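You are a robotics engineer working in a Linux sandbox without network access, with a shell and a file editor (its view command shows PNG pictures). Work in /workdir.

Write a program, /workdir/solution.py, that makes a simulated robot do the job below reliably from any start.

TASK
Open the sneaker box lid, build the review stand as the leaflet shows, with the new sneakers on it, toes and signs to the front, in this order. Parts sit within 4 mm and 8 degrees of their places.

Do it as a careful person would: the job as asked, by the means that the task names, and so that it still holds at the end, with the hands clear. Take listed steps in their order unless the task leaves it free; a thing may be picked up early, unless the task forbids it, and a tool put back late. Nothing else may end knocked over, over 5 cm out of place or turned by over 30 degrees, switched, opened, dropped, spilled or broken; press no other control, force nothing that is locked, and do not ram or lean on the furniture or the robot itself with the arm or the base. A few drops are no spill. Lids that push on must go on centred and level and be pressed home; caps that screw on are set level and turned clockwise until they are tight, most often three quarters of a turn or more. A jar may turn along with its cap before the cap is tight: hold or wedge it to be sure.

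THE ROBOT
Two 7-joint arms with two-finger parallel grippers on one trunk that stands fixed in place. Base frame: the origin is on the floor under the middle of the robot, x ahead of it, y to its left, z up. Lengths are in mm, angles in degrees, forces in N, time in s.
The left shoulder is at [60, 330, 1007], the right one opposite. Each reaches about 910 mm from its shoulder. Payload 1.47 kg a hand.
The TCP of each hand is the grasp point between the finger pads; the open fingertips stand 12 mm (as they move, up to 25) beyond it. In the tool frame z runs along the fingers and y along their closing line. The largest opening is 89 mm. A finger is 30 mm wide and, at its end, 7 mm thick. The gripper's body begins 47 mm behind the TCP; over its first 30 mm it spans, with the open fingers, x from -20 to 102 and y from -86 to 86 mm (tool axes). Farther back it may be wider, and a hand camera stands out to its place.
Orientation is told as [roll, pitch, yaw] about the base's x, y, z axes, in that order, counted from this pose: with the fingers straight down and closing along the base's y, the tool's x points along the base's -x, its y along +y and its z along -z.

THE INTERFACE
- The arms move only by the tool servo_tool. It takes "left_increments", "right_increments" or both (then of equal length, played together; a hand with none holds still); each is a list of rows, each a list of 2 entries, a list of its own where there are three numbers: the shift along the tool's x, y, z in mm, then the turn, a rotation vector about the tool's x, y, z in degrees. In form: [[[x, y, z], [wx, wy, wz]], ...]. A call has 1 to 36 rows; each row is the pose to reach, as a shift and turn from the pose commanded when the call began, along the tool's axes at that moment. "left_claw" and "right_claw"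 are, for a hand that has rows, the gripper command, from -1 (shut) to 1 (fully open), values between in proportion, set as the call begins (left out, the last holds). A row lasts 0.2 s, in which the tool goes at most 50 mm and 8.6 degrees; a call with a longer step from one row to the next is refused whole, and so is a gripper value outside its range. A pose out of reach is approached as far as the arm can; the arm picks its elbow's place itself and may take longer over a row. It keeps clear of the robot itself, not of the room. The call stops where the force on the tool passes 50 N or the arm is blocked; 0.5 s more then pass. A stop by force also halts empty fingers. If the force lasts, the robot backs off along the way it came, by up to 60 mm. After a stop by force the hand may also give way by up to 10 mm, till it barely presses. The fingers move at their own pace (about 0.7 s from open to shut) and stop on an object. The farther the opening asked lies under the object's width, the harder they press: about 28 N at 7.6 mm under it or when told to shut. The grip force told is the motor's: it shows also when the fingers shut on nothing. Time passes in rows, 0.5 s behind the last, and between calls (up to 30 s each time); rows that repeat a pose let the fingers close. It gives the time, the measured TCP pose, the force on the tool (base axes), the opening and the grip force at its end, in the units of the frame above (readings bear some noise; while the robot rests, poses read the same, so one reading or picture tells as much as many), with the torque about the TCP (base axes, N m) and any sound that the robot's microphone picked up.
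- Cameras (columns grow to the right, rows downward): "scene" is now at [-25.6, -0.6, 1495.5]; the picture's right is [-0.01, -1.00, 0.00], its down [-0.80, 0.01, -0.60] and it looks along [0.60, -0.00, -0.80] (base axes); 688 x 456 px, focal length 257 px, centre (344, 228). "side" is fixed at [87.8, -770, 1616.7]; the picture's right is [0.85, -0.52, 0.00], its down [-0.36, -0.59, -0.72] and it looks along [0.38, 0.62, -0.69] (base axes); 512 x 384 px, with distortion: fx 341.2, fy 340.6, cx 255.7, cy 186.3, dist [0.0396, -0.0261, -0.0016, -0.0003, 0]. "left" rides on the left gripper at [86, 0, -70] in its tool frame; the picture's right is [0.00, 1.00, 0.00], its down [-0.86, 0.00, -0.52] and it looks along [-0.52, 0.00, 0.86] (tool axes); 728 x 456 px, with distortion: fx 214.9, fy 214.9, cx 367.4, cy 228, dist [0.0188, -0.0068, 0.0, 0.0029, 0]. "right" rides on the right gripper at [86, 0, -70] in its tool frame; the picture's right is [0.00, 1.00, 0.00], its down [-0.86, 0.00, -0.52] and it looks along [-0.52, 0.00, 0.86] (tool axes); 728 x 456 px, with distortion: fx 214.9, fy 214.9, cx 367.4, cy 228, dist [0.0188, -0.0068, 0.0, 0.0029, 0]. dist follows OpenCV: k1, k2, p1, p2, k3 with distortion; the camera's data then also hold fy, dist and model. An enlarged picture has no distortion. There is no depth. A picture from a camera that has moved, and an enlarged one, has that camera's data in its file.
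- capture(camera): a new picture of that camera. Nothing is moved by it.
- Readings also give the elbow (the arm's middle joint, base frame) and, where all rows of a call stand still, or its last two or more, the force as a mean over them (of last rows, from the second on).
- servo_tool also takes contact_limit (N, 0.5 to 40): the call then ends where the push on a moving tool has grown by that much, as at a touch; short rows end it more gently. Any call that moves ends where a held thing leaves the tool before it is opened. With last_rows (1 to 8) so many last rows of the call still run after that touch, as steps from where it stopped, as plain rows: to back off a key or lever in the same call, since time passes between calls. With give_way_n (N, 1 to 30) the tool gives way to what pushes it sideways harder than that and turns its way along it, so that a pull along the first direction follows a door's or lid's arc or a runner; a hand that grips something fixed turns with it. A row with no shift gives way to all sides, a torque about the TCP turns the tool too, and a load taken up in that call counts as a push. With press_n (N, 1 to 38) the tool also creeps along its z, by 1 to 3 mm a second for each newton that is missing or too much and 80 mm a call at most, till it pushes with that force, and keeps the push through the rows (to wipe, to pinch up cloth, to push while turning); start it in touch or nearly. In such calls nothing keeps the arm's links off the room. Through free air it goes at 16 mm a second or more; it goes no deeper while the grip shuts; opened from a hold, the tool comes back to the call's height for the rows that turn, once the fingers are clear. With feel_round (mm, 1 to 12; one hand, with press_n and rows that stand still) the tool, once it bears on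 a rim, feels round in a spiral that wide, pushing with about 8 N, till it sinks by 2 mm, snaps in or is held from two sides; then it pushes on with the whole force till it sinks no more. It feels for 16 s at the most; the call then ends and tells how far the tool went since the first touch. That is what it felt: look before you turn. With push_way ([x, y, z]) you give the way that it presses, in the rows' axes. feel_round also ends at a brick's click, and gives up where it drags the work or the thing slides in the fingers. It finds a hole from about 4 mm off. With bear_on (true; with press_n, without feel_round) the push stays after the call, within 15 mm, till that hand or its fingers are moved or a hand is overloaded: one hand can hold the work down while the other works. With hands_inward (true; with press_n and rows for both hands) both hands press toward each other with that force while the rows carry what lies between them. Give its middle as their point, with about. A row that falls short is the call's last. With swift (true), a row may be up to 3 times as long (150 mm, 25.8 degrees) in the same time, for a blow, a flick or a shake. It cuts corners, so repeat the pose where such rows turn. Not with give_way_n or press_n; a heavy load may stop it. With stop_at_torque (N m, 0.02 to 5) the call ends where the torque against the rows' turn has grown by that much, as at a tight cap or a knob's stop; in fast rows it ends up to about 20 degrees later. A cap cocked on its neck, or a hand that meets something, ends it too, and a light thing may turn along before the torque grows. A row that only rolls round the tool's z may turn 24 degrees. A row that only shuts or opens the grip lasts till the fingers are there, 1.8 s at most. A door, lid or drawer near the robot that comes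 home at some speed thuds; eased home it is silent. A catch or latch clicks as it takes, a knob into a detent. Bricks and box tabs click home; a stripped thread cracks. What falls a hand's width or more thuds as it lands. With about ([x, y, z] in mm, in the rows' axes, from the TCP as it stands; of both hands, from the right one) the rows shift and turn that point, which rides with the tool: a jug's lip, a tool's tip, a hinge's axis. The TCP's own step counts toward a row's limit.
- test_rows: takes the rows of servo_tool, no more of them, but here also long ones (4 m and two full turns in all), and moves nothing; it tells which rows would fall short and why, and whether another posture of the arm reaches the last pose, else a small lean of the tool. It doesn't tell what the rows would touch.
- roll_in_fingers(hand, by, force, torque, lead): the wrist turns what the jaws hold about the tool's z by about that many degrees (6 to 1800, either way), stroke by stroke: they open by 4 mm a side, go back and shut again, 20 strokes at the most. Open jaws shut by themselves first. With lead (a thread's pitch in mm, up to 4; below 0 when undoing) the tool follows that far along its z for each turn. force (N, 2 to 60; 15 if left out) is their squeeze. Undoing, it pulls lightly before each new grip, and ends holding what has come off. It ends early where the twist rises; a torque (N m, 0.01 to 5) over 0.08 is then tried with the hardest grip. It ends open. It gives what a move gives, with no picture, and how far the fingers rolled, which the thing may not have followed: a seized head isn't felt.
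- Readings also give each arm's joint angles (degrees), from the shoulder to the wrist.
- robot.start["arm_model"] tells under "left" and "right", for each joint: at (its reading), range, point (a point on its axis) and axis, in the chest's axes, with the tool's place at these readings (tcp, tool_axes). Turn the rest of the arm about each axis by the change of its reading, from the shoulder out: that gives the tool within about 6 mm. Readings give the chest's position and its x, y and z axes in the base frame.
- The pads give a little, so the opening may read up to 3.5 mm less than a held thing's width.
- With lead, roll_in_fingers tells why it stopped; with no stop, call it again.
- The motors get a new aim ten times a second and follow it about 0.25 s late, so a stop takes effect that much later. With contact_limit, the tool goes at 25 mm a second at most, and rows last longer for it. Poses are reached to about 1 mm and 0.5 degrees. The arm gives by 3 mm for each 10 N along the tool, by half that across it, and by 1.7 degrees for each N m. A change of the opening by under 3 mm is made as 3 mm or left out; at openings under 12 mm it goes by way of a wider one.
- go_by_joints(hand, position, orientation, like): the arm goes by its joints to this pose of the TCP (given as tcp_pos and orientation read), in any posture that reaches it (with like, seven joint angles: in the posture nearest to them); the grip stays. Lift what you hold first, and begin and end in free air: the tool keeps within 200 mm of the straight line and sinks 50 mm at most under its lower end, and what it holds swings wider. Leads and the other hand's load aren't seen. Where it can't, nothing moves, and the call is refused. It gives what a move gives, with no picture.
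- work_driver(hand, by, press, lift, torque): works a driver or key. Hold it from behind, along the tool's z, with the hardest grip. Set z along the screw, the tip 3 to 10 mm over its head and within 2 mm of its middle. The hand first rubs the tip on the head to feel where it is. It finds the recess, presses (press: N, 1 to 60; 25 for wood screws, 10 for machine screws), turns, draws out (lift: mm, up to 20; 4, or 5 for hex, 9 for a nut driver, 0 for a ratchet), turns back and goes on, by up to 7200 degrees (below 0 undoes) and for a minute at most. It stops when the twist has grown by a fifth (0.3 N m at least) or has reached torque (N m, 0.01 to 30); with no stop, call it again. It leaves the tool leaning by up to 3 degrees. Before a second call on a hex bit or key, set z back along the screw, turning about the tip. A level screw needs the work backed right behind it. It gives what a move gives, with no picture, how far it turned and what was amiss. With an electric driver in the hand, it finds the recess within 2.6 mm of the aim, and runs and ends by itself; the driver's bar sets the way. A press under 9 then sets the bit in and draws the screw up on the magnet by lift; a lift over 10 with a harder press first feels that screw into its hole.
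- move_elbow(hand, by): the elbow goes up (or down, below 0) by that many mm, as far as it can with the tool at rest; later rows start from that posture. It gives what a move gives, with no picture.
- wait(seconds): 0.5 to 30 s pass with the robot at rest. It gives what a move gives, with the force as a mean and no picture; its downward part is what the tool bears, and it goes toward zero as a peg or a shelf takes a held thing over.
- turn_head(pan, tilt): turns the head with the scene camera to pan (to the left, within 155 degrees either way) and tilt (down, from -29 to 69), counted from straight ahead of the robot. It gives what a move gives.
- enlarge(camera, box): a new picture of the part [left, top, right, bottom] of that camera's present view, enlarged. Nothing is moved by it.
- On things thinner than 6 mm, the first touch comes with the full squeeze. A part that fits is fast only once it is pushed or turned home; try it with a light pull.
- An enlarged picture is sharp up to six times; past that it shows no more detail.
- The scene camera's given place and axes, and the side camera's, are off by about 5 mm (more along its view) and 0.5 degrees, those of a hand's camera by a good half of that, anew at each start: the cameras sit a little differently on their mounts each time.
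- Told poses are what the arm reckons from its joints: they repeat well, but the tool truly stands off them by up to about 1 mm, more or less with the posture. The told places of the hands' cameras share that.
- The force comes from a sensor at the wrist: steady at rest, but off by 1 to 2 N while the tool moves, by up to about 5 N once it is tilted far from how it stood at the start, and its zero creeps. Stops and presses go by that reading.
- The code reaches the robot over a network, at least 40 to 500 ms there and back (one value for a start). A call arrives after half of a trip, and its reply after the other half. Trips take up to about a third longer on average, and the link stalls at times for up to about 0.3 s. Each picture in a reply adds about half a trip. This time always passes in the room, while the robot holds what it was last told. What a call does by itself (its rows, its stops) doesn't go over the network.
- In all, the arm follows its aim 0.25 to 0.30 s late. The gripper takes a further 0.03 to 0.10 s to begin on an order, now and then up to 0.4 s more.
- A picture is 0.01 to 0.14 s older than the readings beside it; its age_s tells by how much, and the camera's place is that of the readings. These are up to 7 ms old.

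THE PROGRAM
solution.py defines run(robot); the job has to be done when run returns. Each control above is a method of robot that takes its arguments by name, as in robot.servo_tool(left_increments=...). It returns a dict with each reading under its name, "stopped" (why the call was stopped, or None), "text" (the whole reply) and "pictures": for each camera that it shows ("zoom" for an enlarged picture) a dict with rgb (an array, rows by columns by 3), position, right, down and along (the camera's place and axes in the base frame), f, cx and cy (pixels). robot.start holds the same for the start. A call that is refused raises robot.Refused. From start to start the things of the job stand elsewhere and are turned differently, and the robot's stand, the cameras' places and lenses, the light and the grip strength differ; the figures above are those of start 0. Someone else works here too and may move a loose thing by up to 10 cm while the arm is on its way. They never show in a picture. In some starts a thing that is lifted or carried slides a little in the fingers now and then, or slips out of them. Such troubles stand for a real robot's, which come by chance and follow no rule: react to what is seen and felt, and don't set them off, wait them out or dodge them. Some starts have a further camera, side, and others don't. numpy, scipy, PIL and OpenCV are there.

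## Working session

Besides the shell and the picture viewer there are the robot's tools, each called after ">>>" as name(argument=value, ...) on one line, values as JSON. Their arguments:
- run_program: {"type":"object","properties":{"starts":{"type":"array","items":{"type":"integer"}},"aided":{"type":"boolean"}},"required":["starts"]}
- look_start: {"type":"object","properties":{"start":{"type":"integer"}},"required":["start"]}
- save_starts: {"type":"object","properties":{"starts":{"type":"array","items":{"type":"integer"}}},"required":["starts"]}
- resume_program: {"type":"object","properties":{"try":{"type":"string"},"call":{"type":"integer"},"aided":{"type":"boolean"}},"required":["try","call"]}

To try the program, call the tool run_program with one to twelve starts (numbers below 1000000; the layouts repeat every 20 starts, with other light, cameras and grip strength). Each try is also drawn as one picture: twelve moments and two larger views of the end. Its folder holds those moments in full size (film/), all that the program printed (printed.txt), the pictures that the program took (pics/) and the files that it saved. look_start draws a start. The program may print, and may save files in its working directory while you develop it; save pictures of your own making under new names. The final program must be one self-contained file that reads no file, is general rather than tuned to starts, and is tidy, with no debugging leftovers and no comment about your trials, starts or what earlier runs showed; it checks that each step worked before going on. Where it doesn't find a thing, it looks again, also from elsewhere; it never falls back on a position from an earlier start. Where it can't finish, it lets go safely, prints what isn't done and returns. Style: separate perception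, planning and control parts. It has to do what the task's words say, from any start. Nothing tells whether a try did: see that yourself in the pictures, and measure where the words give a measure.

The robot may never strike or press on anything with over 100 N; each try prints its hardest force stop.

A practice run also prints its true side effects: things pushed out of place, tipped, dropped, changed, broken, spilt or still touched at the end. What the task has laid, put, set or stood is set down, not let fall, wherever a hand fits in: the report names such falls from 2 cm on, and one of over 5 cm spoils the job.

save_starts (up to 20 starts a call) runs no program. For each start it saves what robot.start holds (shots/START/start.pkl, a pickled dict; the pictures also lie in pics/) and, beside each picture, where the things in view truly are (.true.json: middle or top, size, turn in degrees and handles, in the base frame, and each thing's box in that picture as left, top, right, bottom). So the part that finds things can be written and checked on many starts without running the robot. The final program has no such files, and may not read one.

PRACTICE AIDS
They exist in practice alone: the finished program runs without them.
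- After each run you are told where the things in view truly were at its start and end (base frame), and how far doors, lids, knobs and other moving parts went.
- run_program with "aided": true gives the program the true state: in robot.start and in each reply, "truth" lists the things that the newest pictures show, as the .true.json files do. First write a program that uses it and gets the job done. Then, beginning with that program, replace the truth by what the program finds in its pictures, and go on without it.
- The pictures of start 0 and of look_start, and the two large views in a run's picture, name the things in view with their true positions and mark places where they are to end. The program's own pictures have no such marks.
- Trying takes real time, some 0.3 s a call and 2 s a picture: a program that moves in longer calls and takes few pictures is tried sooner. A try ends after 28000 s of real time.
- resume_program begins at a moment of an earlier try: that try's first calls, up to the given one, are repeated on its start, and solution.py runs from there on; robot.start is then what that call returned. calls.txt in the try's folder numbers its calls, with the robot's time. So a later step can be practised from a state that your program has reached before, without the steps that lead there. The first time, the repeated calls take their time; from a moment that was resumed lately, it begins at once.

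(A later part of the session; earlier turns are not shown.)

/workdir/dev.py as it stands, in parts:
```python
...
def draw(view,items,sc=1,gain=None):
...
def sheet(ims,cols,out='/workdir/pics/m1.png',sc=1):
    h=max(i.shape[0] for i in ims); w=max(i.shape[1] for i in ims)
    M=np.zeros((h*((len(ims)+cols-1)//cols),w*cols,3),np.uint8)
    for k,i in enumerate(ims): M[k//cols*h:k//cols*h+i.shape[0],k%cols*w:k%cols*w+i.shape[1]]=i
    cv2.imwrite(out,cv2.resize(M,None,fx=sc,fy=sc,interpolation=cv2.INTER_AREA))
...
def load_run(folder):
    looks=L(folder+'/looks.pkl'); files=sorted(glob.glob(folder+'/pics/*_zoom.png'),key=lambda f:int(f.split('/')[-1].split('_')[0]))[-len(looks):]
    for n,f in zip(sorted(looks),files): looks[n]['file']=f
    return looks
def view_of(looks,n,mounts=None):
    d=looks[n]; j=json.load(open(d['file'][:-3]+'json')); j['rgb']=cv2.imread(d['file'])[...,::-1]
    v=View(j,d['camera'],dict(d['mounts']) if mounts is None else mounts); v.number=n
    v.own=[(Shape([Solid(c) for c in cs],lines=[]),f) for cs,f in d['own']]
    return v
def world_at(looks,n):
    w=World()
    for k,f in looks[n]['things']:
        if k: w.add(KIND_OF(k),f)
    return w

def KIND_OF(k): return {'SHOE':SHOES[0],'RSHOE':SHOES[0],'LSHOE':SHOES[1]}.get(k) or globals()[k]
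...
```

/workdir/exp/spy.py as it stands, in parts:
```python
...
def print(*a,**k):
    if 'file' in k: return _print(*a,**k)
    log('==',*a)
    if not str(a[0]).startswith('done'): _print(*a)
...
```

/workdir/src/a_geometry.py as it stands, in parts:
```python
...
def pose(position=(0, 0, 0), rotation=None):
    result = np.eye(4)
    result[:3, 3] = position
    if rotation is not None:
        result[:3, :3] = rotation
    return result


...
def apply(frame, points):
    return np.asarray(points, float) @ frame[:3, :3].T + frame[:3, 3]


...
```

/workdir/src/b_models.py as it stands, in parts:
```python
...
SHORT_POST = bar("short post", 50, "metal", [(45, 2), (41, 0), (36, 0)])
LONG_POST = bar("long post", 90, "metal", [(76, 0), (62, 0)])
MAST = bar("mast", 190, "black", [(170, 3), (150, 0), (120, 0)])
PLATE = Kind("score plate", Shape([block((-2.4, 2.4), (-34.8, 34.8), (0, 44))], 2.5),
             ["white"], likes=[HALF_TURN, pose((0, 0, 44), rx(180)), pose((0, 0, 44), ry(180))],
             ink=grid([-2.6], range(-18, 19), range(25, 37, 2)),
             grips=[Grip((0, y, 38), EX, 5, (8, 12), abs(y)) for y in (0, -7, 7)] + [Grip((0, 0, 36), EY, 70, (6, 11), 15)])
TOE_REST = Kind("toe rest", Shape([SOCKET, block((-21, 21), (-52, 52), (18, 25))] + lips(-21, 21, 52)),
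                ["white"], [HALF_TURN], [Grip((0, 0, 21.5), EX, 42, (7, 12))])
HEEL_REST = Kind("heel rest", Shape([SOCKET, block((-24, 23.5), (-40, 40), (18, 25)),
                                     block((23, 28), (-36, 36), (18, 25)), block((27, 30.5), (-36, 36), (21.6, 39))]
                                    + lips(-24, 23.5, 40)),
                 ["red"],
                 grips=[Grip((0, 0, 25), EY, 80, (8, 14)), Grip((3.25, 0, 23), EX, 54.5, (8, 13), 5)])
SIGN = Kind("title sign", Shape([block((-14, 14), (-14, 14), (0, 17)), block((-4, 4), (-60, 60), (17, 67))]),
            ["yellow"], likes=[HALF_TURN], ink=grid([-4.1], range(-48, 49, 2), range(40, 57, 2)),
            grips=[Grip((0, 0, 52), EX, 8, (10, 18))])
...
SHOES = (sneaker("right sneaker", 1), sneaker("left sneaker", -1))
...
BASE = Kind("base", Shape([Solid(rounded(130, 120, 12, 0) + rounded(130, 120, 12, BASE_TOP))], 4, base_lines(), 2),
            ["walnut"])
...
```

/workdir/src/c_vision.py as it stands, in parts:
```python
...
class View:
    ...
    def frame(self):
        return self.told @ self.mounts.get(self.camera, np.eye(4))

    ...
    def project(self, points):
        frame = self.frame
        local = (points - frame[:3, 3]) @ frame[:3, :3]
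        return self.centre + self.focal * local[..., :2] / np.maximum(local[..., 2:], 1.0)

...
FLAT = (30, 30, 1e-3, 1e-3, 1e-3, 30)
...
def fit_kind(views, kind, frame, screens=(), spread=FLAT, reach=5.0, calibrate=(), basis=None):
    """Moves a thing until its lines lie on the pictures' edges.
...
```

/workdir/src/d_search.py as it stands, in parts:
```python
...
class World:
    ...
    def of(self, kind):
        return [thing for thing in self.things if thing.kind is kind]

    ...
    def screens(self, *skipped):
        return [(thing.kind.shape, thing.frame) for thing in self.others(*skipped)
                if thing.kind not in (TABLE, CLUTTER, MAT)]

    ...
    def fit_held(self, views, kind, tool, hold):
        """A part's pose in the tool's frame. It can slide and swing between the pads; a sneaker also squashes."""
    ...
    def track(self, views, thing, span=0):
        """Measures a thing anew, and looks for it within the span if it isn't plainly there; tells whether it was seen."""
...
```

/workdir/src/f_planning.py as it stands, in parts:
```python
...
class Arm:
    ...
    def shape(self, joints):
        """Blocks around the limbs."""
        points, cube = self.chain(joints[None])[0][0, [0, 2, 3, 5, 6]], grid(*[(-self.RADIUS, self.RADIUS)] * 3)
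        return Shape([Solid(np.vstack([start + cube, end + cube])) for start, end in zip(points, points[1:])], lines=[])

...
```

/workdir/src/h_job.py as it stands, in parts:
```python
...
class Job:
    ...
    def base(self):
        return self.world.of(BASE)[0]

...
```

```bash
cd /workdir && cat src/h_job.py; cat exp/spy.py; cat dev.py ed.py b3.sh exp/resume.py
```

```text
# ======================================================================================
# The job: looking about
# ======================================================================================

class Scout:
    """Moves the cameras about to find things and to measure them."""

    ANGLES = ((-60, 15), (60, 15), (0, 40), (-90, 35), (90, 35), (0, 10))
    WORKSPACE = np.array([620.0, 0, 750])
    ZONES = ((50, -310, 0), (50, 30, 0), (50, 370, 0))

    def __init__(self, eyes, world, planner, body):
        self.eyes, self.world, self.planner, self.body = eyes, world, planner, body

    def nearer_side(self, target):
        laden = [side for side, hand in self.body.hands.items() if hand.load]
        return laden[0] if laden else "left" if target[1] > 120 else "right"

    def view_from(self, side, target, distance, angles, half):
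        hand = self.body.hands[side]
        gap = None if hand.load else FULL_GAP
        tool = self.planner.viewpoint(side, target, distance, *angles, hand.points(gap))
        if tool is not None:
            self.body.go(side, tool, gap)
        return self.eyes.look(side, target, half)

    def rounds(self, target, half, side=None):
        """Yields views of a place, the head's and two of a hand's, and each time one from another angle."""
        side, views = side or self.nearer_side(target), []
        for angles in self.ANGLES:
            views = views[-1:] + [self.view_from(side, target, max(1.5 * half, 300), angles, half)]
            if len(views) == 2:
                yield views + [self.eyes.look("scene", target, half)]

    def find_fixture(self, kind, views, spots, height, headings, least):
        """The pose of a large thing: from the views at hand, or else from the hands' cameras as well."""
        places = np.c_[spots, np.full(len(spots), height)]
        for views in itertools.chain([views], self.rounds(self.WORKSPACE, 420)):
            fits = self.world.fits(views, kind, places, [np.eye(4)], headings)
            if fits and fits[0].score > least:
                return fits[0].frame
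        raise Trouble(f"the {kind.name} is not to be seen")

    def calibrate(self, side):
        """Measures the base and the mount of a hand's camera together."""
        base, mounts = self.world.of(BASE)[0], self.eyes.mounts
        for _ in range(3):
            mounts.pop(side, None)
            views = [self.view_from(side, apply(base.frame, BASE_TOP * EZ), 320, angles, 200) for angles in ((75, 5), (0, 15), (-75, 5))]
            self.world.track(views[-1:], base, 120)
            fit = fit_kind(views, BASE, base.frame, self.world.screens(base), FLAT, 6, [side])
            if fit.score > self.world.SURE:
                base.move(fit.frame)
                return views
        raise Trouble("the base can't be measured")

    def survey(self):
        world, mounts = self.world, self.eyes.mounts
        self.eyes.face(self.WORKSPACE)
        wide, spots = self.eyes.look("scene", self.WORKSPACE, 420), grid(range(330, 1001, 8), range(-450, 601, 8))
        for kind, height, headings in ((BOX, BOARD_TOP, range(-40, 41, 5)), (BASE, BOARD_TOP, None), (LEAFLET, BOARD_TOP - 6, range(-30, 31, 3))):
            world.add(kind, self.find_fixture(kind, [wide], spots, height, headings, 0.35))
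        base = world.of(BASE)[0]
        rough = base.frame
        views = self.calibrate("right")
        if apart(rough, base.frame)[0] < 30:
            mounts["scene"] = inverse(wide.told) @ base.frame @ inverse(rough) @ wide.frame
        spots = base.frame[:2, 3] + grid(range(-150, 151, 5), range(-330, 331, 5))
        board = self.find_fixture(BOARD, [wide], spots, BOARD_TOP, np.arange(-15, 15.1, 1), 0.2)
        ground = [world.add(kind, board) for kind in (MAT, RACK, TABLE, CLUTTER)]
        for k, round_views in enumerate(self.rounds(apply(board, self.ZONES[0]), 260, "right")):
            if k == 0:
                board = fit_kind(views + round_views[:2], BOARD, board, world.screens(*ground), reach=10).frame
                for thing in ground:
                    thing.frame = board
                both = Kind("base and board", joined([(BASE.shape, base.frame), (BOARD.shape, board)]))
                fit_kind([wide, round_views[-1]], both, np.eye(4), world.screens(base, *ground), [1e-3] * 6, 4, ["scene"])
                for kind in (BOX, LEAFLET):
                    world.track([wide], world.of(kind)[0], 30)
            places = world.floor(apply(board, grid(range(-180, 290, 3), range(-620, -40, 3), [0]))[:, :2])
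            for kind, count in PARTS.items():
                world.find(round_views, kind, count, places, kind.rests[:None if k else 2 if kind is SHORT_POST else 1])
            if k == 2 or all(len(world.of(kind)) == count for kind, count in PARTS.items()):
                break
        for kind, count in PARTS.items():
            self.search_table(kind, count)
        self.calibrate("left")

    def search(self, kind, count, centre, span, rests, tries):
        """Looks around a place, again and again, until the world holds as many of the kind as the count."""
        places = self.world.floor(centre[:2] + grid(*[np.arange(-span, span + 1, 3)] * 2))
        for views in itertools.islice(self.rounds(places.mean(0), span + 0.5 * kind.shape.radius), tries):
            self.world.find(views, kind, count, places, rests)
            if len(self.world.of(kind)) == count:
                break

    def search_table(self, kind, count):
        for zone in self.ZONES:
            if len(self.world.of(kind)) < count:
                self.search(kind, count, apply(self.world.of(MAT)[0].frame, zone), 270, kind.rests, 3)
        if len(self.world.of(kind)) < count:
            raise Trouble(f"a {kind.name} is not to be seen")

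    def recover(self, thing):
        """Finds a part that is no longer where it was, and enters it into the world again."""
        self.world.things = self.world.others(thing)
        count = len(self.world.of(thing.kind)) + 1
        self.search(thing.kind, count, thing.middle, 130, thing.kind.rests, 2)
        self.search_table(thing.kind, count)
        thing.frame = self.world.things.pop().frame
        self.world.things.append(thing)

    def relocate(self, thing):
        """Measures a large thing from above, and looks for it nearby if it has been moved."""
        if not any(self.world.track(views, thing, 130) for views in self.rounds(thing.middle, 250)):
            raise Trouble(f"the {thing.kind.name} is not to be seen")

    def glance(self, side, target, half):
        """Views of a place by a hand, from where it stands, and by the head."""
        return [self.eyes.look(camera, target, half) for camera in (side, "scene")]


# ======================================================================================
# The job: its steps
# ======================================================================================

class Job:
    TRIES = 12

    def __init__(self, robot):
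        link = Link(robot)
        self.hands = {side: Hand(link, side) for side in SIDES}
        self.world = World()
        self.planner = Planner({side: hand.arm for side, hand in self.hands.items()}, self.world)
        self.body = Body(self.hands, self.planner)
        self.eyes = Eyes(link, self.hands)
        self.scout = Scout(self.eyes, self.world, self.planner, self.body)
        self.steps, self.placed, self.meant, self.lost = leaflet_steps(), {}, {}, []

    @property
    def base(self):
        return self.world.of(BASE)[0]

    def run(self):
        for hand in self.hands.values():
            hand.unwind()
        self.scout.survey()
        self.persist("open the lid", self.open_lid)
        for step in self.steps:
            self.persist(f"place the {step.name}", functools.partial(self.mount, step))
            if step.kind is PLATE:
                self.persist("turn the base to the front", self.face_front)

    def persist(self, name, action):
        """Repeats an action until it tells that its work is done."""
        self.planner.banned.clear()
        for _ in range(self.TRIES):
            try:
                self.free_hands()
                while self.lost:
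                    self.scout.recover(self.lost[-1])
                    self.lost.pop()
                if action():
                    print("done:", name)
                    return
            except Trouble as trouble:
                print(f"trying to {name}: {trouble}")
        raise Trouble(f"could not {name}")

    def free_hands(self):
        """Notes a load that has slipped out, and sets down one that is still held."""
        for hand in self.hands.values():
            if hand.load and not hand.grips(hand.grasp.width):
                self.lost.append(hand.let_go())
            elif hand.load:
                held = Move(0, hand.load, hand.side, Grasp(inverse(hand.hold), hand.grasp.width), None)
                move = self.planner.set_aside([held], self.world.things)
                if move is None:
                    raise Trouble(f"there is no room for the {hand.load.kind.name}")
                self.stage(hand, move.place)

    def open_lid(self):
        if not self.world.of(LID):
            box = self.world.of(BOX)[0]
            self.scout.relocate(box)
            side, path = self.planner.lid_stroke(box)
            hand, planned = self.body.go(side, path[0], LID_GAP, path[1:]), box.frame
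            if not self.world.track(self.scout.glance(side, box.middle, 190), box) or apart(planned, box.frame)[0] > 6:
                return False
            path = [box.frame @ inverse(planned) @ frame for frame in path]
            stopped = hand.play(evenly([hand.frame] + path[:3], 5) + evenly(path[2:], 20))
            hand.slide(raised(hand.frame, 150) if not stopped else hand.frame @ pose(-60 * EZ))
            box.kind, box.riders = OPEN_BOX, [self.world.add(LID, box.frame @ pose(HINGE, rx(-LID_OPEN)))]
        box = self.world.of(OPEN_BOX)[0]
        for views in itertools.islice(self.scout.rounds(box.middle, 220), 3):
            self.world.track(views, box, 40)
            self.world.find(views, SHOE, 2, self.world.floor(apply(box.frame, grid(range(-30, 31, 3), range(-90, 91, 3), [0]))[:, :2]), SHOE.rests[:1])
            if len(self.world.of(SHOE)) == 2:
                shoes = self.world.of(SHOE)
                shoes = sorted(shoes, key=lambda shoe: -apply(inverse(shoes[0].frame), shoe.middle)[1])
                self.meant = dict(zip([step for step in self.steps if step.kind is SHOE], shoes))
                return True
        if not self.world.of(SHOE):
            self.world.things = self.world.others(*box.riders)
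            box.kind, box.riders = BOX, []
        return False

    def face_front(self):
        base, plate = self.base, self.placed[self.steps[0]]
        way = self.planner.base_way(base)
        if not way:
            return True
        pick, count = self.planner.base_stroke(base, plate, way)
        if pick is None:
            raise Trouble("no hand can lead the base")
        grip = inverse(base.frame) @ raised(plate.frame @ pick.grasp.tool, 2)
        hand = self.body.go(pick.side, self.hover(pick), pick.grasp.opening)
        planned = base.frame
        if self.world.track([self.eyes.look(pick.side, plate.middle, 130)], base) and apart(planned, base.frame)[0] < 6:
            self.grab(hand, pick)
            hand.play([frame @ grip for frame in way[:count]])
            hand.set_gap(pick.grasp.opening)
            base.move(hand.frame @ inverse(grip))
            hand.slide(raised(hand.frame, 70))
        self.scout.relocate(base)
        return False

    def seat_of(self, step):
        """A step's place: on the base, or on top of its post as that truly stands."""
        seat = self.base.frame @ step.seat
        if step.under:
            post = self.placed[step.under]
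            seat[:2, 3] = apply(post.frame, post.kind.shape.high[2] * EZ)[:2]
        return seat

    def mount(self, step):
        """Makes one move toward a step; tells whether its part now sits in its place."""
        loose = [thing for thing in self.world.things if thing.kind in PARTS and thing not in self.placed.values()]
        choices = [self.meant[step]] if step in self.meant else [thing for thing in loose if thing.kind is step.kind]
        move, direct = self.planner.next_move(choices, self.seat_of(step), loose)
        if move is None:
            self.planner.banned.clear()
            self.lost += choices
            raise Trouble("no grasp fits")
        try:
            hand = self.take(move)
            if hand and direct:
                self.insert(hand, step, inverse(self.seat_of(step)) @ move.place)
                return self.check(hand, step, move.thing)
            if hand:
                self.stage(hand, move.place)
            return False
        except Trouble:
            self.planner.banned.add((move.side, move.grasp))
            raise

    @staticmethod
    def hover(move):
        """The tool's pose above a part, with the fingertips higher than it."""
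        tool = move.thing.frame @ move.grasp.tool
        return backed_off(tool, max(60, move.thing.corners[:, 2].max() - tool[2, 3] + 50))

    def grab(self, hand, move):
        try:
            hand.pinch(move.thing.frame @ move.grasp.tool, move.grasp.width)
        except Trouble:
            hand.set_gap(move.grasp.opening)
            hand.slide(self.hover(move), 10)
            raise

    def take(self, move):
        """Picks a part up after a last look; gives the hand, or nothing if the part wasn't where it was planned for."""
        thing, planned = move.thing, move.thing.frame
        hand = self.body.go(move.side, self.hover(move), move.grasp.opening, [planned @ move.grasp.tool])
        if not self.world.track([self.eyes.look(move.side, thing.middle, thing.kind.shape.radius + 35)], thing):
            self.lost.append(thing)
            return None
        if np.any(np.array(apart(planned, thing.frame)) > (6, 8)):
            return None
        self.grab(hand, move)
        hand.load, hand.hold, hand.grasp = thing, inverse(move.grasp.tool), move.grasp
        self.world.things.remove(thing)
        hand.travel(evenly([hand.frame, raised(hand.frame, 24)], 4) + evenly([raised(hand.frame, 24), raised(hand.frame, 45)], 10))
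        return hand

    def measure_hold(self, hand, views):
        """Corrects the hold by the pictures: a part can slide and swing between the pads, but hardly across them."""
        kind = hand.load.kind
        for view in views:
            view.own = [screen for screen in view.own if screen[0] is not kind.shape]
        spread = (4, 3, 4, 3, 4, 4) if kind is SHOE else (3, 0.3, 3, 0.3, 4, 0.3)
        fit = best_fit(fit_kind(views, kind, hand.frame @ hand.hold, self.world.screens(), spread, reach, basis=hand.frame)
                       for reach in (2, 6))
        if fit.score > 0.35:
            hand.hold = inverse(hand.frame) @ fit.frame

    def insert(self, hand, step, twin):
        def goal():
            return self.seat_of(step) @ twin @ inverse(hand.hold)

        for _ in range(4):
            aim = goal()
            self.body.go(hand.side, raised(aim, step.depth + 24), onward=[aim])
            views = self.scout.glance(hand.side, self.seat_of(step)[:3, 3] + 30 * EZ, 150)
            if not self.world.track(views[:1], self.base):
                self.scout.relocate(self.base)
                continue
            self.measure_hold(hand, views)
            if np.any(np.array(apart(aim, goal())) > (8, 8)):
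                continue
            if step.kind is SHOE:
                short = shifted(goal(), -6 * self.base.frame[:3, 0])
                hand.travel(evenly([hand.frame, raised(short, step.depth + 10)], 8))
                hand.slide(raised(short, 5), 4, contact_limit=4)
            if hand.let_down(goal(), 0 if step.kind is SHOE else step.depth):
                self.release(hand)
                return
            hand.slide(raised(aim, step.depth + 24), 8)
        raise Trouble("it does not go in")

    def stage(self, hand, place):
        goal = place @ inverse(hand.hold)
        depth = HOLE_DEPTH if clearance(place[None, :3, 3] + 9 * EZ, self.world.of(RACK)) < 0 else 0
        self.body.go(hand.side, raised(goal, depth + 24), onward=[goal])
        self.measure_hold(hand, self.scout.glance(hand.side, place[:3, 3] + 30 * EZ, 120))
        if not hand.let_down(place @ inverse(hand.hold), depth):
            hand.slide(raised(goal, depth + 24), 8)
            raise Trouble("it does not come to stand")
        self.release(hand)

    def release(self, hand):
        thing = hand.let_go()
        self.world.things.append(thing)
        hand.slide(self.hover(Move(0, thing, hand.side, Grasp(inverse(hand.hold), 0), None)), 10)

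    def check(self, hand, step, thing):
        """Whether the part is seen to sit in its place; if so it counts as part of the stand."""
        seat, shoe = self.seat_of(step), step.kind is SHOE
        views = self.scout.glance(hand.side, thing.middle, max(thing.kind.shape.radius + 35, 110))
        self.world.track(views[:1], self.base)
        seat = self.seat_of(step)
        spread = (8, 8, 2, 2, 2, 5) if shoe else (1.5, 1.5, 3, 2, 2, 2) if step.under else (0.3, 0.3, 3, 1.5, 1.5, 1.5)
        fit = fit_kind(views, thing.kind, seat, self.world.screens(thing), spread, 4, basis=seat)
        distance, angle = apart(fit.frame, seat)
        if fit.score < 0.35:
            self.lost.append(thing)
            return False
        thing.frame = fit.frame
        if distance > 2.5 or angle > 4:
            return False
        self.placed[step] = thing
        self.base.riders.append(thing)
        return True

    def finish(self):
        """Leaves both hands empty and out of the way."""
        self.free_hands()
        if self.body.working:
            self.body.park(self.body.working)


def run(robot):
    job = Job(robot)
    try:
        job.run()
    except Trouble as trouble:
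        print("given up:", trouble)
    job.finish()
    print("not done:", [step.name for step in job.steps if step not in job.placed])


# ---------------- development only
import pickle,time,traceback
np.set_printoptions(precision=1,suppress=True,linewidth=200)
NAMES={'short stand post':SHORT_POST,'long stand post':LONG_POST,'sign mast':MAST,'score plate':PLATE,'toe rest':TOE_REST,'heel rest':HEEL_REST,'title sign':SIGN,'stand base':BASE,'right trail sneaker':SHOE,'left trail sneaker':SHOE}
KINDS={k:v for k,v in globals().items() if isinstance(v,Kind)}; KNAME={v:k for k,v in KINDS.items()}
class Spy: truth=[]; clock=0; calls=0; fit=None; job=None; log=open('log.txt','w'); looks={}
def log(*a): print(f'{Spy.clock:5.0f} #{Spy.calls}',*a,file=Spy.log,flush=True)
def wrapm(cls,name):
    def deco(f):
        old=getattr(cls,name); setattr(cls,name,lambda *a,**k:f(old,*a,**k))
    return deco
def err(kind,frame):
    c=[t for t in Spy.truth if NAMES.get(t['name']) is kind]
    if not c: return ''
    m=apply(frame,[0,0,44] if kind is SHOE else kind.shape.middle); t=min(c,key=lambda t:np.linalg.norm(t['centre']-m))
    period=360/max(1,len([w for w in kind.twins if w[2,2]>.9]))
    dy=(heading(frame)-(t['yaw']+(180 if kind is SHOE else 90))+period/2)%period-period/2
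    return f"ERR{m-t['centre']} yaw{dy:.0f} tilt {lean(frame):.1f}/{t['tilt']}"+(' '+t['name'][:5] if kind is SHOE else '')
@wrapm(Link,'call')
def _(old,s,name,**k):
    r=old(s,name,**k); Spy.clock=r.get('clock',Spy.clock); Spy.calls+=1
    if r.get('truth'): Spy.truth=r['truth']+[t for t in Spy.truth if Spy.calls-Spy.tcall<2 and t not in r['truth']] if hasattr(Spy,'tcall') else r['truth']; Spy.tcall=Spy.calls
    if name=='test_rows':
        bad=[(q,r[q]) for q in r if 'fall short' in q and r[q]]
        if bad: log('   TEST',str(bad)[:250])
    elif r.get('stopped') or r.get('sound') or name=='go_by_joints' or any('out of reach' in q for q in r): log('   ',name,str(r.get('stopped'))[:110],r.get('sound') or '',[q for q in r if 'out of reach' in q] or '')
    return r
_fit=fit_kind
def fit_kind(*a,**k): Spy.fit=_fit(*a,**k); return Spy.fit
_best=best_fit
def best_fit(f): Spy.fit=_best(f); return Spy.fit
@wrapm(Eyes,'look')
def _(old,s,*a):
    v=old(s,*a); v.number=Spy.calls
    Spy.looks[Spy.calls]=dict(camera=v.camera,mounts=dict(s.mounts),own=[([q.corners for q in sh.solids],f) for sh,f in v.own],things=[(KNAME.get(t.kind),t.frame) for t in Spy.job.world.things],truth=Spy.truth,
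        hands={h:(H.frame,H.gap,H.hold,H.load and KNAME[H.load.kind]) for h,H in s.hands.items()})
    pickle.dump(Spy.looks,open('looks.pkl','wb')); return v
@wrapm(World,'track')
def _(old,s,views,t,*a):
    f=t.frame; r=old(s,views,t,*a); log('  track',t.kind.name,[v.number for v in views],r,f'{Spy.fit.score:.2f} n{Spy.fit.count}',np.array(apart(f,Spy.fit.frame)),err(t.kind,Spy.fit.frame)); return r
@wrapm(World,'fits')
def _(old,s,views,k,*a):
    r=old(s,views,k,*a); log('  fits',k.name,[v.number for v in views],[round(float(f.score),2) for f in r[:5]],r[0].frame[:3,3] if r else ''); return r
@wrapm(World,'add')
def _(old,s,k,f):
    log('  add',k.name,f[:3,3],round(heading(f)),err(k,f)); return old(s,k,f)
@wrapm(Scout,'calibrate')
def _(old,s,side):
    r=old(s,side); m=s.eyes.mounts[side]; log('calibrated',side,f'{Spy.fit.score:.2f}',m[:3,3],turn_vector(m),err(BASE,Spy.fit.frame)); return r
@wrapm(Planner,'next_move')
def _(old,s,*a):
    m,d=old(s,*a); log('MOVE',m and (m.thing.kind.name,m.side,round(m.cost),'direct' if d else f'stage {m.place[:3,3]}',f'tilt {180-lean(m.thing.frame@m.grasp.tool):.0f}>{180-lean(m.place@m.grasp.tool):.0f} w{m.grasp.width} at {m.thing.middle} margin {s.margin}')); return m,d
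@wrapm(Hand,'pinch')
def _(old,s,tool,w):
    try: old(s,tool,w)
    finally: log('  pinch',s.gap,s.frame[:3,3]-tool[:3,3],s.reading('joint angles').round())
@wrapm(Hand,'let_down')
def _(old,s,goal,d):
    Spy.goal=goal; Spy.free=s.reading('wrist_force')
    try: r=old(s,goal,d)
    finally: Spy.goal=None
    log('  let_down',r,s.frame[:3,3]-goal[:3,3],s.gap); return r
@wrapm(Hand,'play')
def _(old,s,*a,**k):
    r=old(s,*a,**k)
    if getattr(Spy,'goal',None) is not None and k: log('    down','feel' if 'feel_round' in k else '',s.frame[:3,3]-Spy.goal[:3,3],s.reading('wrist_force')-Spy.free)
    return r
@wrapm(Job,'measure_hold')
def _(old,s,h,views):
    a=h.hold; e=err(h.load.kind,h.frame@a); old(s,h,views); d=Spy.fit.frame@inverse(h.frame@a); d=inverse(h.frame)@d@h.frame
    log('  hold',[v.number for v in views],f'{Spy.fit.score:.2f} n{Spy.fit.count}',d[:3,3],turn_vector(d),'was',e,'now',err(h.load.kind,h.frame@h.hold))
@wrapm(Job,'check')
def _(old,s,h,step,t):
    r=old(s,h,step,t); d=inverse(s.seat_of(step))@Spy.fit.frame; log('  CHECK',step.name,r,f'{Spy.fit.score:.2f} n{Spy.fit.count}',d[:3,3],turn_vector(d),err(t.kind,Spy.fit.frame)); return r
@wrapm(Job,'__init__')
def _(old,s,robot): Spy.job=s; Spy.truth=robot.start.get('truth',[]); old(s,robot)
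_print=print
def print(*a,**k):
    if 'file' in k: return _print(*a,**k)
    log('==',*a)
    if not str(a[0]).startswith('done'): _print(*a)
_run=run
def run(robot):
    try: _run(robot)
    except Exception: log(traceback.format_exc()); raise
    _print('clock',Spy.clock,'calls',Spy.calls,'looks',len(Spy.looks),'cpu',round(time.process_time()))
import glob,pickle,json
SRC=''.join(open(f).read() for f in sorted(glob.glob('/workdir/src/*.py')))
exec(compile(SRC,'/workdir/solution.py','exec'))
np.set_printoptions(precision=2,suppress=True,linewidth=150)
def L(f): return pickle.load(open(f,'rb'))
def draw(view,items,sc=1,gain=None):
    im=view.rgb[...,::-1].copy()
    if gain: im=cv2.convertScaleAbs(im,alpha=gain)
    im=cv2.resize(im,None,fx=sc,fy=sc,interpolation=cv2.INTER_CUBIC)
    for k,(sh,fr) in enumerate(items):
        P=apply(fr,sh.lines_from(apply(inverse(fr),view.eye))[0])
        for u,v in (view.project(P)+.5)*sc-.5:
            if abs(u)<5000 and abs(v)<5000: cv2.circle(im,(int(u*16),int(v*16)),14,[(0,255,0),(255,255,0),(255,0,255)][k%3],-1,cv2.LINE_AA,4)
    return im
def sheet(ims,cols,out='/workdir/pics/m1.png',sc=1):
    h=max(i.shape[0] for i in ims); w=max(i.shape[1] for i in ims)
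    M=np.zeros((h*((len(ims)+cols-1)//cols),w*cols,3),np.uint8)
    for k,i in enumerate(ims): M[k//cols*h:k//cols*h+i.shape[0],k%cols*w:k%cols*w+i.shape[1]]=i
    cv2.imwrite(out,cv2.resize(M,None,fx=sc,fy=sc,interpolation=cv2.INTER_AREA))
def fit_dims(groups,maker,par,free,calibrate=(),stages=(3,2,1.2,.8,.6),viewfree=0.,quiet=False):
    """groups: list of (views, frame); maker(**par)->Shape"""
    par=dict(par); names=list(calibrate); allv=[v for g in groups for v in g[0]]
    for w in stages:
      for it in range(3):
        S=maker(**par); D=[]
        for k in free:
            for e in (1e-3,-1e-3):
                S2=maker(**{**par,k:par[k]+e})
                if len(S2.points)==len(S.points):
                    from scipy.spatial import cKDTree
                    D.append((S2.points[cKDTree(S2.points).query(S.points)[1]]-S.points)/e); break
            else: D.append(0*S.points)
        n=len(free)+6*len(names); N=n+3*len(allv); A=np.eye(N)*1e-2; b=np.zeros(N); sup=[]
        for i,nm in enumerate(names): A[len(free)+6*i:len(free)+6*i+6,len(free)+6*i:len(free)+6*i+6]+=np.diag([.1]*3+[5]*3)
        A[n:,n:]+=np.eye(N-n)*(1/max(viewfree,1e-3)**2); vi=0
        for views,F in groups:
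          for v in views:
            vi+=1; Fv=shifted(F,getattr(v,'off',0))
            t=Trace(v,S,Fv,(),2*w)
            if not len(t.points): continue
            idx=cKDTree(S.points).query(t.points)[1] if free else None
            m,wt=t.pull(Fv,w*.6); bp,bm=t.slopes(Fv,F[:3,3]); J=np.zeros((len(m),N))
            for j,d in enumerate(D): J[:,j]=np.sum(bp[:,:3]*(d[idx]@F[:3,:3].T),1)
            for i,nm in enumerate(names): J[:,len(free)+6*i:len(free)+6*i+6]=bm*(nm==v.camera)
            J[:,n+3*vi-3:n+3*vi]=bp[:,:3]; b[n+3*vi-3:n+3*vi]-=getattr(v,'off',np.zeros(3))/max(viewfree,1e-3)**2
            wt2=wt/(.3*t.scale+.3)**2; A+=J.T@(J*wt2[:,None]); b+=J.T@(wt2*m); sup.append(wt.mean())
        s=np.linalg.solve(A,b)
        for j,k in enumerate(free): par[k]+=s[j]
        for i,nm in enumerate(names):
            c=s[len(free)+6*i:len(free)+6*i+6]; m=allv[0].mounts; m[nm]=m.get(nm,np.eye(4))@pose(c[:3],turn(c[3:]))
        for i,v in enumerate(allv): v.off=getattr(v,'off',0)+s[n+3*i:n+3*i+3]
    if not quiet: print({k:round(float(par[k]),2) for k in free},np.round(sup,2))
    return par
def load_run(folder):
    looks=L(folder+'/looks.pkl'); files=sorted(glob.glob(folder+'/pics/*_zoom.png'),key=lambda f:int(f.split('/')[-1].split('_')[0]))[-len(looks):]
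    for n,f in zip(sorted(looks),files): looks[n]['file']=f
    return looks
def view_of(looks,n,mounts=None):
    d=looks[n]; j=json.load(open(d['file'][:-3]+'json')); j['rgb']=cv2.imread(d['file'])[...,::-1]
    v=View(j,d['camera'],dict(d['mounts']) if mounts is None else mounts); v.number=n
    v.own=[(Shape([Solid(c) for c in cs],lines=[]),f) for cs,f in d['own']]
    return v
def world_at(looks,n):
    w=World()
    for k,f in looks[n]['things']:
        if k: w.add(KIND_OF(k),f)
    return w

def KIND_OF(k): return {'SHOE':SHOES[0],'RSHOE':SHOES[0],'LSHOE':SHOES[1]}.get(k) or globals()[k]
def true_err(truth,name,frame):
    t=[t for t in truth if t['name'].startswith(name)][0]
    return f"ERR{apply(frame,[0,0,44])-t['centre']} yaw {wrap(heading(frame)-t['yaw']-180):.1f} tilt {lean(frame):.1f}/{t['tilt']}"
def sub(p,a,b):
    p=[f for f in __import__('glob').glob('/workdir/src/*.py') if f.split('/')[-1].startswith(p+'_')][0]
    s=open(p).read(); assert s.count(a)==1,(p,a,s.count(a)); open(p,'w').write(s.replace(a,b))
def swap(p,start,end,new):
    p=[f for f in __import__('glob').glob('/workdir/src/*.py') if f.split('/')[-1].startswith(p+'_')][0]
    s=open(p).read(); assert s.count(start)==1,(start,s.count(start)); i=s.index(start); j=s.index(end,i+len(start)) if end else len(s)
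    open(p,'w').write(s[:i]+new+s[j:])
cd /workdir; cat src/*.py exp/spy.py > solution.py; python3 -m pyflakes solution.py 2>/dev/null | grep -v "redefinition\|unused"

def restore(robot,folder,call,start):
    """dev: a Job in the state that an earlier try had at a call"""
    first=pickle.load(open(f'/workdir/shots/{start}/start.pkl','rb')); looks=pickle.load(open(f'/workdir/runs/{folder}/looks.pkl','rb'))
    d=looks[max(n for n in looks if n<=call)]
    class R:
        Refused=robot.Refused
        def __getattr__(s,n): return getattr(robot,n)
    r=R(); r.start=first
    job=Job(r); job.eyes.link.call('wait',seconds=0.5); job.eyes.mounts.update(d['mounts'])
    job.eyes.plain['scene']=View(robot.capture(camera='scene')['pictures']['scene'],'scene',{})
    for k,f in d['things']:
        if k: job.world.things.append(Thing(KINDS[k],f))
    return job
```

```bash
cd /workdir && cat t30.py | head -50; cat > t31.py <<'E'
from dev import *
looks=load_run('runs/021_start2')
ims=[]
for n in (77,103):
    d=looks[n]; side=d['camera']; F,gap,hold,k=d['hands'][side]
    print(n,side,k,hold[:3,3])
    for m in (n,n+1):
        v=view_of(looks,m)
        nominal=looks[77]['hands'][side][2]
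        im=draw(v,[(PLATE.shape,F@nominal)],3)
        c=(v.project(apply(F@nominal,PLATE.shape.middle))*3).astype(int)
        ims.append(im[max(c[1]-220,0):c[1]+220,max(c[0]-330,0):c[0]+330])
sheet(ims,2)
E
python3 t31.py
```

```text
from dev import *
import sys,time
looks=load_run(sys.argv[1]); rng=np.random.default_rng(0)
def ortho(F): return pose(F[:3,3],Rotation.from_matrix(F[:3,:3]).as_matrix())
np.set_printoptions(precision=1)
for n in looks:
    hs=[h for h in looks[n]['hands'].values() if h[3]]
    if hs and n+1 in looks and looks[n+1]['camera']=='scene' and n<319:
        F,gap,hold,k=hs[0]; kind=KIND_OF(k) if n<300 else SHOES[1]; W=world_at(looks,n); vs=[view_of(looks,q) for q in (n,n+1)]
        for t in W.things: t.frame=ortho(t.frame)
        for v in vs: v.own=[o for o in v.own if not np.allclose(o[1],F@hold)]
        hold=ortho(hold); out=[]; t=time.time()
        for e in (np.eye(4),pose([0,0,-4]),pose([2,0,-9]),pose([0,0,-2],ry(6)),pose([3,0,0],ry(-10))):
            h=W.fit_held(vs,kind,F,e@hold)
            if h is None: out.append('None'); continue
            d=h@inverse(hold); out.append(f'{apply(h,kind.shape.middle*[1,1,0])-apply(hold,kind.shape.middle*[1,1,0])}{turn_vector(d)[1]:.0f}')
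        print(n,kind.name,*out,round((time.time()-t)/5,1))
print([ (n,looks[n]['camera']) for n in looks if 40<n<70])
W=world_at(looks,57); print([t.kind.name for t in W.things][-3:]); vs=[view_of(looks,n) for n in (57,61,62)]; box=W.of(OPEN_BOX)[0]; t=time.time()
print(W.find_pair(vs,W.floor(apply(box.frame,grid(range(-30,31,3),range(-90,91,3),[0]))[:,:2])),time.time()-t)
for s in W.things[-2:]: print(s.kind.name,s.frame[:3,3],[round(W.settle(vs,k,s.frame,[s]).score,2) for k in SHOES])
77 right PLATE [ 3.07  0.   55.09]
103 left PLATE [ 0.    0.   50.57]Traceback (most recent call last):
  File "/workdir/t31.py", line 10, in <module>
    im=draw(v,[(PLATE.shape,F@nominal)],3)
                            ~^~~~~~~~
ValueError: matmul: Input operand 1 does not have enough dimensions (has 0, gufunc core with signature (n?,k),(k,m?)->(n?,m?) requires 1)
```

View /workdir/pics/m1.png

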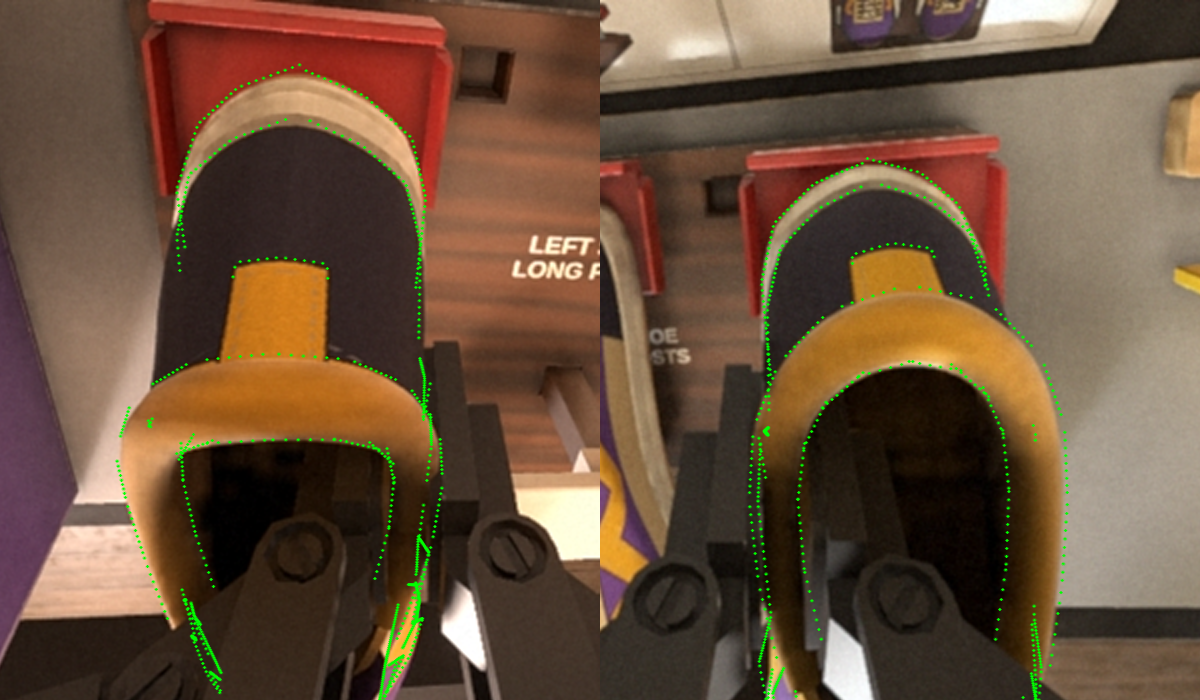

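```bash
cd /workdir && sed -i 's/nominal=looks\[77\]\[.hands.\]\[side\]\[2\]/nominal=hold/' t31.py && python3 t31.py
```

```text
77 right PLATE [ 3.07  0.   55.09]
103 left PLATE [ 0.    0.   50.57]
```

View /workdir/pics/m1.png

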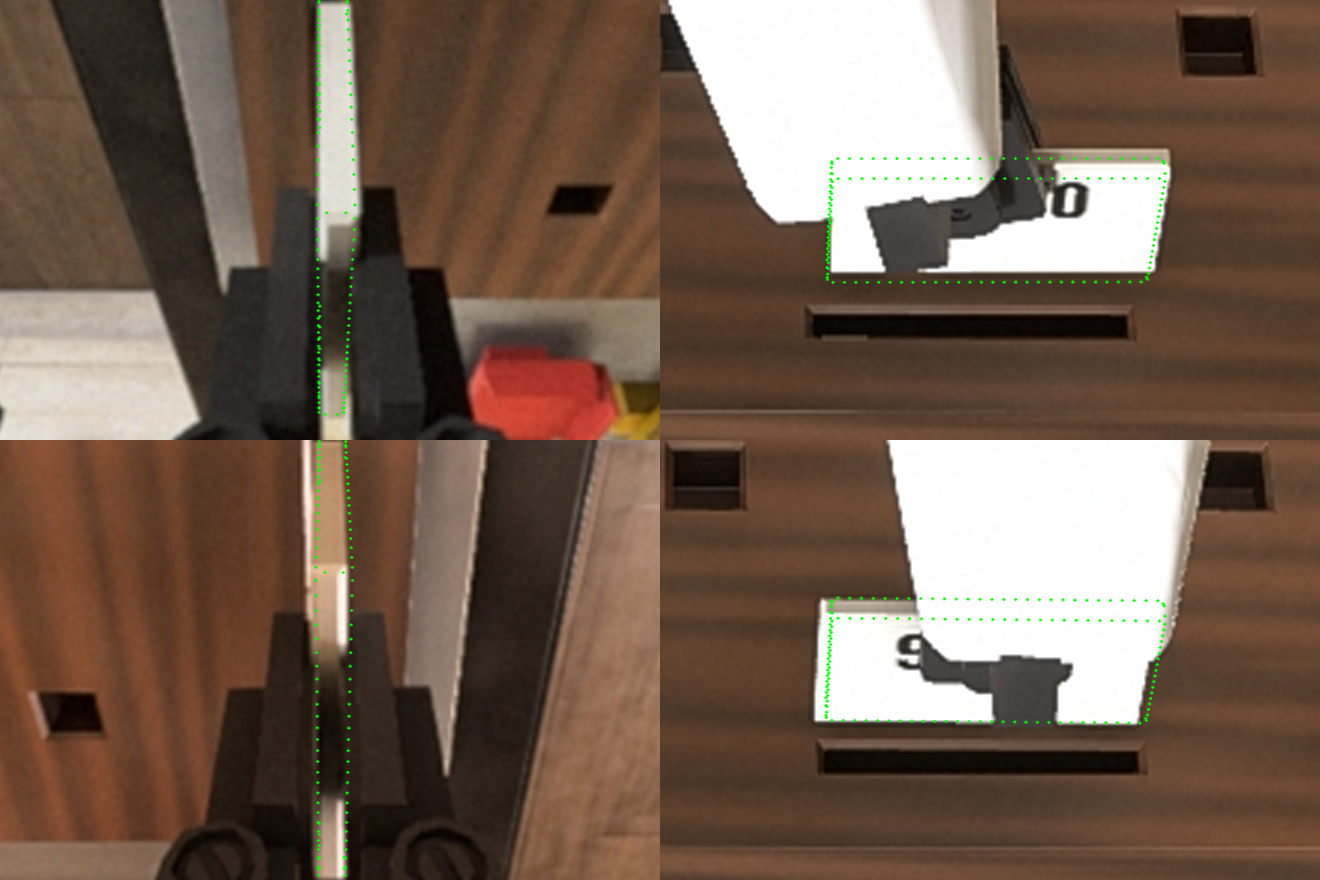

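```bash
cd /workdir && cat > t32.py <<'E'
from dev import *
import sys,time
looks=load_run(sys.argv[1])
def ortho(F): return pose(F[:3,3],Rotation.from_matrix(F[:3,:3]).as_matrix())
np.set_printoptions(precision=1)
NM={SHORT_POST:'short stand',LONG_POST:'long stand',MAST:'sign mast',PLATE:'score',TOE_REST:'toe',HEEL_REST:'heel',SIGN:'title',SHOES[0]:'right trail',SHOES[1]:'left trail',BASE:'stand base'}
def err(tr,kind,frame):
    m=apply(frame,[0,0,44] if kind in SHOES else kind.shape.middle); c=[t for t in tr if t['name'].startswith(NM[kind])]
    if not c: return None
    t=min(c,key=lambda t:np.linalg.norm(t['centre']-m)); return m-t['centre']
for n in looks:
    hs=[h for h in looks[n]['hands'].values() if h[3]]
    if hs and n+1 in looks and looks[n+1]['camera']=='scene' and n<319:
        F,gap,hold,k=hs[0]; kind=KIND_OF(k) if n<300 else SHOES[1]; W=world_at(looks,n+1); M=dict(looks[n]['mounts']); vs=[view_of(looks,q,M) for q in (n,n+1)]
        for t in W.things: t.frame=ortho(t.frame)
        hold=ortho(hold); tr=looks[n]['truth']+looks[n+1]['truth']; base=W.of(BASE)[0]
        W.track(vs[:1],base); out=[]
        sb=fit_kind(vs[1:],BASE,base.frame,W.screens(base),FLAT,3)
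        own=vs[1].own
        for v in vs: v.own=[o for o in v.own if not np.allclose(o[1],F@hold,atol=.5)]
        h0=W.fit_held(vs,kind,F,hold)
        vs[1].own,own=own,vs[1].own
        f=fit_kind(vs[1:],BASE,base.frame,W.screens(base),[1e-3]*6,3,['scene']); vs[1].own=own
        h1=W.fit_held(vs,kind,F,hold)
        print(n,kind.name,'base',err(tr,BASE,base.frame),'scene-base',sb.frame[:3,3]-base.frame[:3,3],'nominal',err(tr,kind,F@hold),'old',h0 is not None and err(tr,kind,F@h0),'new',h1 is not None and err(tr,kind,F@h1),round(f.score,2))
E
python3 t32.py runs/021_start2; grep -v "fits\|  add" runs/021_start2/log.txt | sed -n 10,50p | cut -c1-220
```

```text
77 score plate base [-0.7  0.6 -0. ] scene-base [ 2.1 -1.1 -0. ] nominal [-0.8  0.5  0.2] old [-0.9  0.5  4.1] new [-0.9  0.4  1.3] 0.84
103 score plate base [ 1.4  0.1 -0. ] scene-base [ 0.  -0.3 -0. ] nominal [-1.9 -0.9 -2.5] old [ 0.6 -0.3  0.9] new [ 0.5 -0.4  1. ] 0.82
126 short post base [ 0.2 -0.7 -0. ] scene-base [-1.4  0.4 -0. ] nominal [-0.7  0.4 -0.4] old [-0.5 -0.6 -0.4] new [-0.5 -0.   0.4] 0.8
145 short post base [-0.3  0.1 -0. ] scene-base [ 1.8 -0.6 -0. ] nominal [-0.5  0.5 -0.3] old [-0.8 -0.3 -0.6] new [-0.5  0.2 -0.3] 0.76
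168 long post base [-0.8 -0.1  0. ] scene-base [-0.4 -0.2 -0. ] nominal [-0.5 -0.8  0.2] old [-0.4 -0.5  0.3] new [-0.4 -0.4  0.3] 0.81
187 long post base [-0.4  0.4  0. ] scene-base [ 2.4 -0.9 -0. ] nominal [-0.3 -1.3 -0.1] old [-0.1 -0.1  1.7] new [-0.1 -0.2  1. ] 0.77
207 heel rest base [-0.7  0.1  0. ] scene-base [-0.4 -0.4 -0. ] nominal [-0.2  0.4  0. ] old [-0.9 -0.1  0.1] new [-0.3  0.4  0. ] 0.84
225 heel rest base [-0.9  0.5  0. ] scene-base [-0.2 -0.7 -0. ] nominal [-0.9  0.4 -0.3] old [-0.3  0.   0.5] new [-0.3  0.   0.5] 0.8
245 toe rest base [0.3 0.1 0. ] scene-base [ 1.5 -0.5 -0. ] nominal [-1.2 -1.6  4. ] old [-1.2 -0.5  1.3] new [-1.3 -0.   0.6] 0.84
270 toe rest base [ 0.9 -0.4  0. ] scene-base [ 0.3 -0.2 -0. ] nominal [ 0.2 -0.5  0.2] old [ 0.3 -0.6  0.2] new [ 0.4 -0.1 -0. ] 0.8
290 right sneaker base [ 1.8 -0.8  0. ] scene-base [-2.9  0.5 -0. ] nominal [1.6 2.3 3.1] old [1.4 0.4 0. ] new [1.6 0.3 1.2] 0.81
315 left sneaker base [-0.4  0.7  0. ] scene-base [-0.6 -1.4 -0. ] nominal [-0.5 -1.2 -0.9] old [-0.  -0.5  1.8] new [-0.5  0.4  1.7] 0.76
  106 #50   track box [49, 50] True 0.47 n352 [0.4 0.1] 
  134 #62   track open box [57, 61, 62] True 0.64 n854 [1.9 0.5] 
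  134 #62 == done: open the lid
  134 #62 MOVE ('score plate', 'right', 20, 'direct', 'tilt 15>15 w5 at [ 546.9 -484.3  738. ] margin 2.5')
  148 #69   track score plate [69] True 0.88 n97 [0.8 0.9] ERR[0.4 1.2 0. ] yaw1 tilt 0.0/0
  154 #72   pinch 4.8 [-0.6  0.3 -0.3] [-14.  24.   2. 122. -28.  34. -80.]
  162 #78   track base [77] True 0.72 n292 [2.1 0.3] ERR[-0.7  0.6 -0. ] yaw0 tilt 0.0/0
  162 #78   hold [77, 78] 0.64 n137 [-2.  -0.1 -4.2] [0.2 0.1 0. ] was ERR[-0.8  0.5  0.2] yaw0 tilt 0.4/0 now ERR[-0.9 -0.2  4.8] yaw0 tilt 0.4/0
  166 #80     servo_tool stopped in row 4 (right hand): the force on the tool changed by as much as was asked; the commanded pose now l  
  166 #80     down  [ 0.5  0.7 20.6] [-0.3 -0.1  0.6]
  170 #81     servo_tool stopped in row 12 (right hand): it sank and bears again, or is held from two sides; the commanded pose is now   
  170 #81     down feel [-0.7  0.1  3.9] [-0.2  0.2  0.4]
  171 #82     servo_tool stopped in row 3 (right hand): the force on the tool changed by as much as was asked; the commanded pose now l  
  171 #82     down  [-0.3 -0.1  4.2] [-0.1 -0.3  1.3]
  173 #83     servo_tool stopped in row 3 (right hand): the force on the tool changed by as much as was asked; the commanded pose now l  
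  173 #83     down  [-0.3 -0.   4.1] [-0.2 -0.3  0.9]
  174 #84     servo_tool stopped in row 3 (right hand): the force on the tool changed by as much as was asked; the commanded pose now l  
  174 #84     down  [-0.3 -0.1  4.2] [ 0.  -0.7  0.7]
  175 #85     servo_tool stopped in row 3 (right hand): the force on the tool changed by as much as was asked; the commanded pose now l  
  175 #85     down  [-0.3 -0.1  4.1] [-0.2 -0.4  1.2]
  175 #85   let_down True [-0.3 -0.1  4.1] 4.8
  179 #89   track base [88] True 0.79 n216 [0.4 0. ] ERR[-0.4  0.3 -0. ] yaw0 tilt 0.0/0
  179 #89   CHECK score plate False 0.74 n176 [-0.  -0.   2.7] [-0.4 -0.1 -0.6] ERR[-0.5  0.2  2.7] yaw-0 tilt 0.4/0
  179 #89 MOVE ('score plate', 'left', 2, 'direct', 'tilt 0>0 w5 at [386.5 -59.8 746.7] margin 2.5')
  192 #95   track score plate [95] True 0.83 n96 [2.9 1.1] ERR[ 0.6 -2.5  2.7] yaw1 tilt 0.4/0
  197 #98   pinch 5.3 [-0.3  0.3 -0.1] [ 30.  26.  20. 119. -14.  37. -29.]
  203 #104   track base [103] True 0.76 n325 [1.8 0.4] ERR[ 1.4  0.1 -0. ] yaw0 tilt 0.0/0
  203 #104   hold [103, 104] 0.72 n139 [-2.5 -0.3  1.2] [ 0.1 -0.  -0.1] was ERR[-1.9 -0.9 -2.5] yaw-1 tilt 0.2/0 now ERR[ 0.5 -0.3  1.4] yaw-0 tilt 0.3/0
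  208 #107     servo_tool stopped in row 6 (left hand): the force on the tool changed by as much as was asked; the commanded pose now li  
  208 #107     down  [-0.3  0.1 17.5] [0.  0.3 0. ]
  212 #108     servo_tool stopped in row 12 (left hand): it sank and bears again, or is held from two sides; the commanded pose is now t  
  212 #108     down feel [-0.5  1.   1.1] [-0.2  0.5  0.9]
  212 #108   let_down True [-0.5  1.   1.1] 4.8
  215 #112   track base [111] True 0.85 n214 [0.4 0.1] ERR[ 1.   0.1 -0. ] yaw0 tilt 0.0/0
  215 #112   CHECK score plate True 0.74 n171 [-0.   0.1  1.1] [-0.6 -0.   0.1] ERR[-0.  -0.3  1.1] yaw1 tilt 0.6/0
  215 #112 == done: place the score plate
  215 #112 == done: turn the base to the front
  215 #112 MOVE ('short post', 'right', 4, 'direct', 'tilt 0>0 w16 at [ 614.2 -230.2  741. ] margin 2.5')
  231 #118   track short post [118] True 0.87 n95 [0.9 1.1] ERR[-0.2  0.1  0. ] yaw1 tilt 0.0/0
  237 #121   pinch 16.0 [ 0.   0.4 -0.4] [  3.  34.   8. 106.  -6.  41. -76.]
  243 #127   track base [126] True 0.56 n300 [1.1 0. ] ERR[ 0.2 -0.7 -0. ] yaw0 tilt 0.0/0
```

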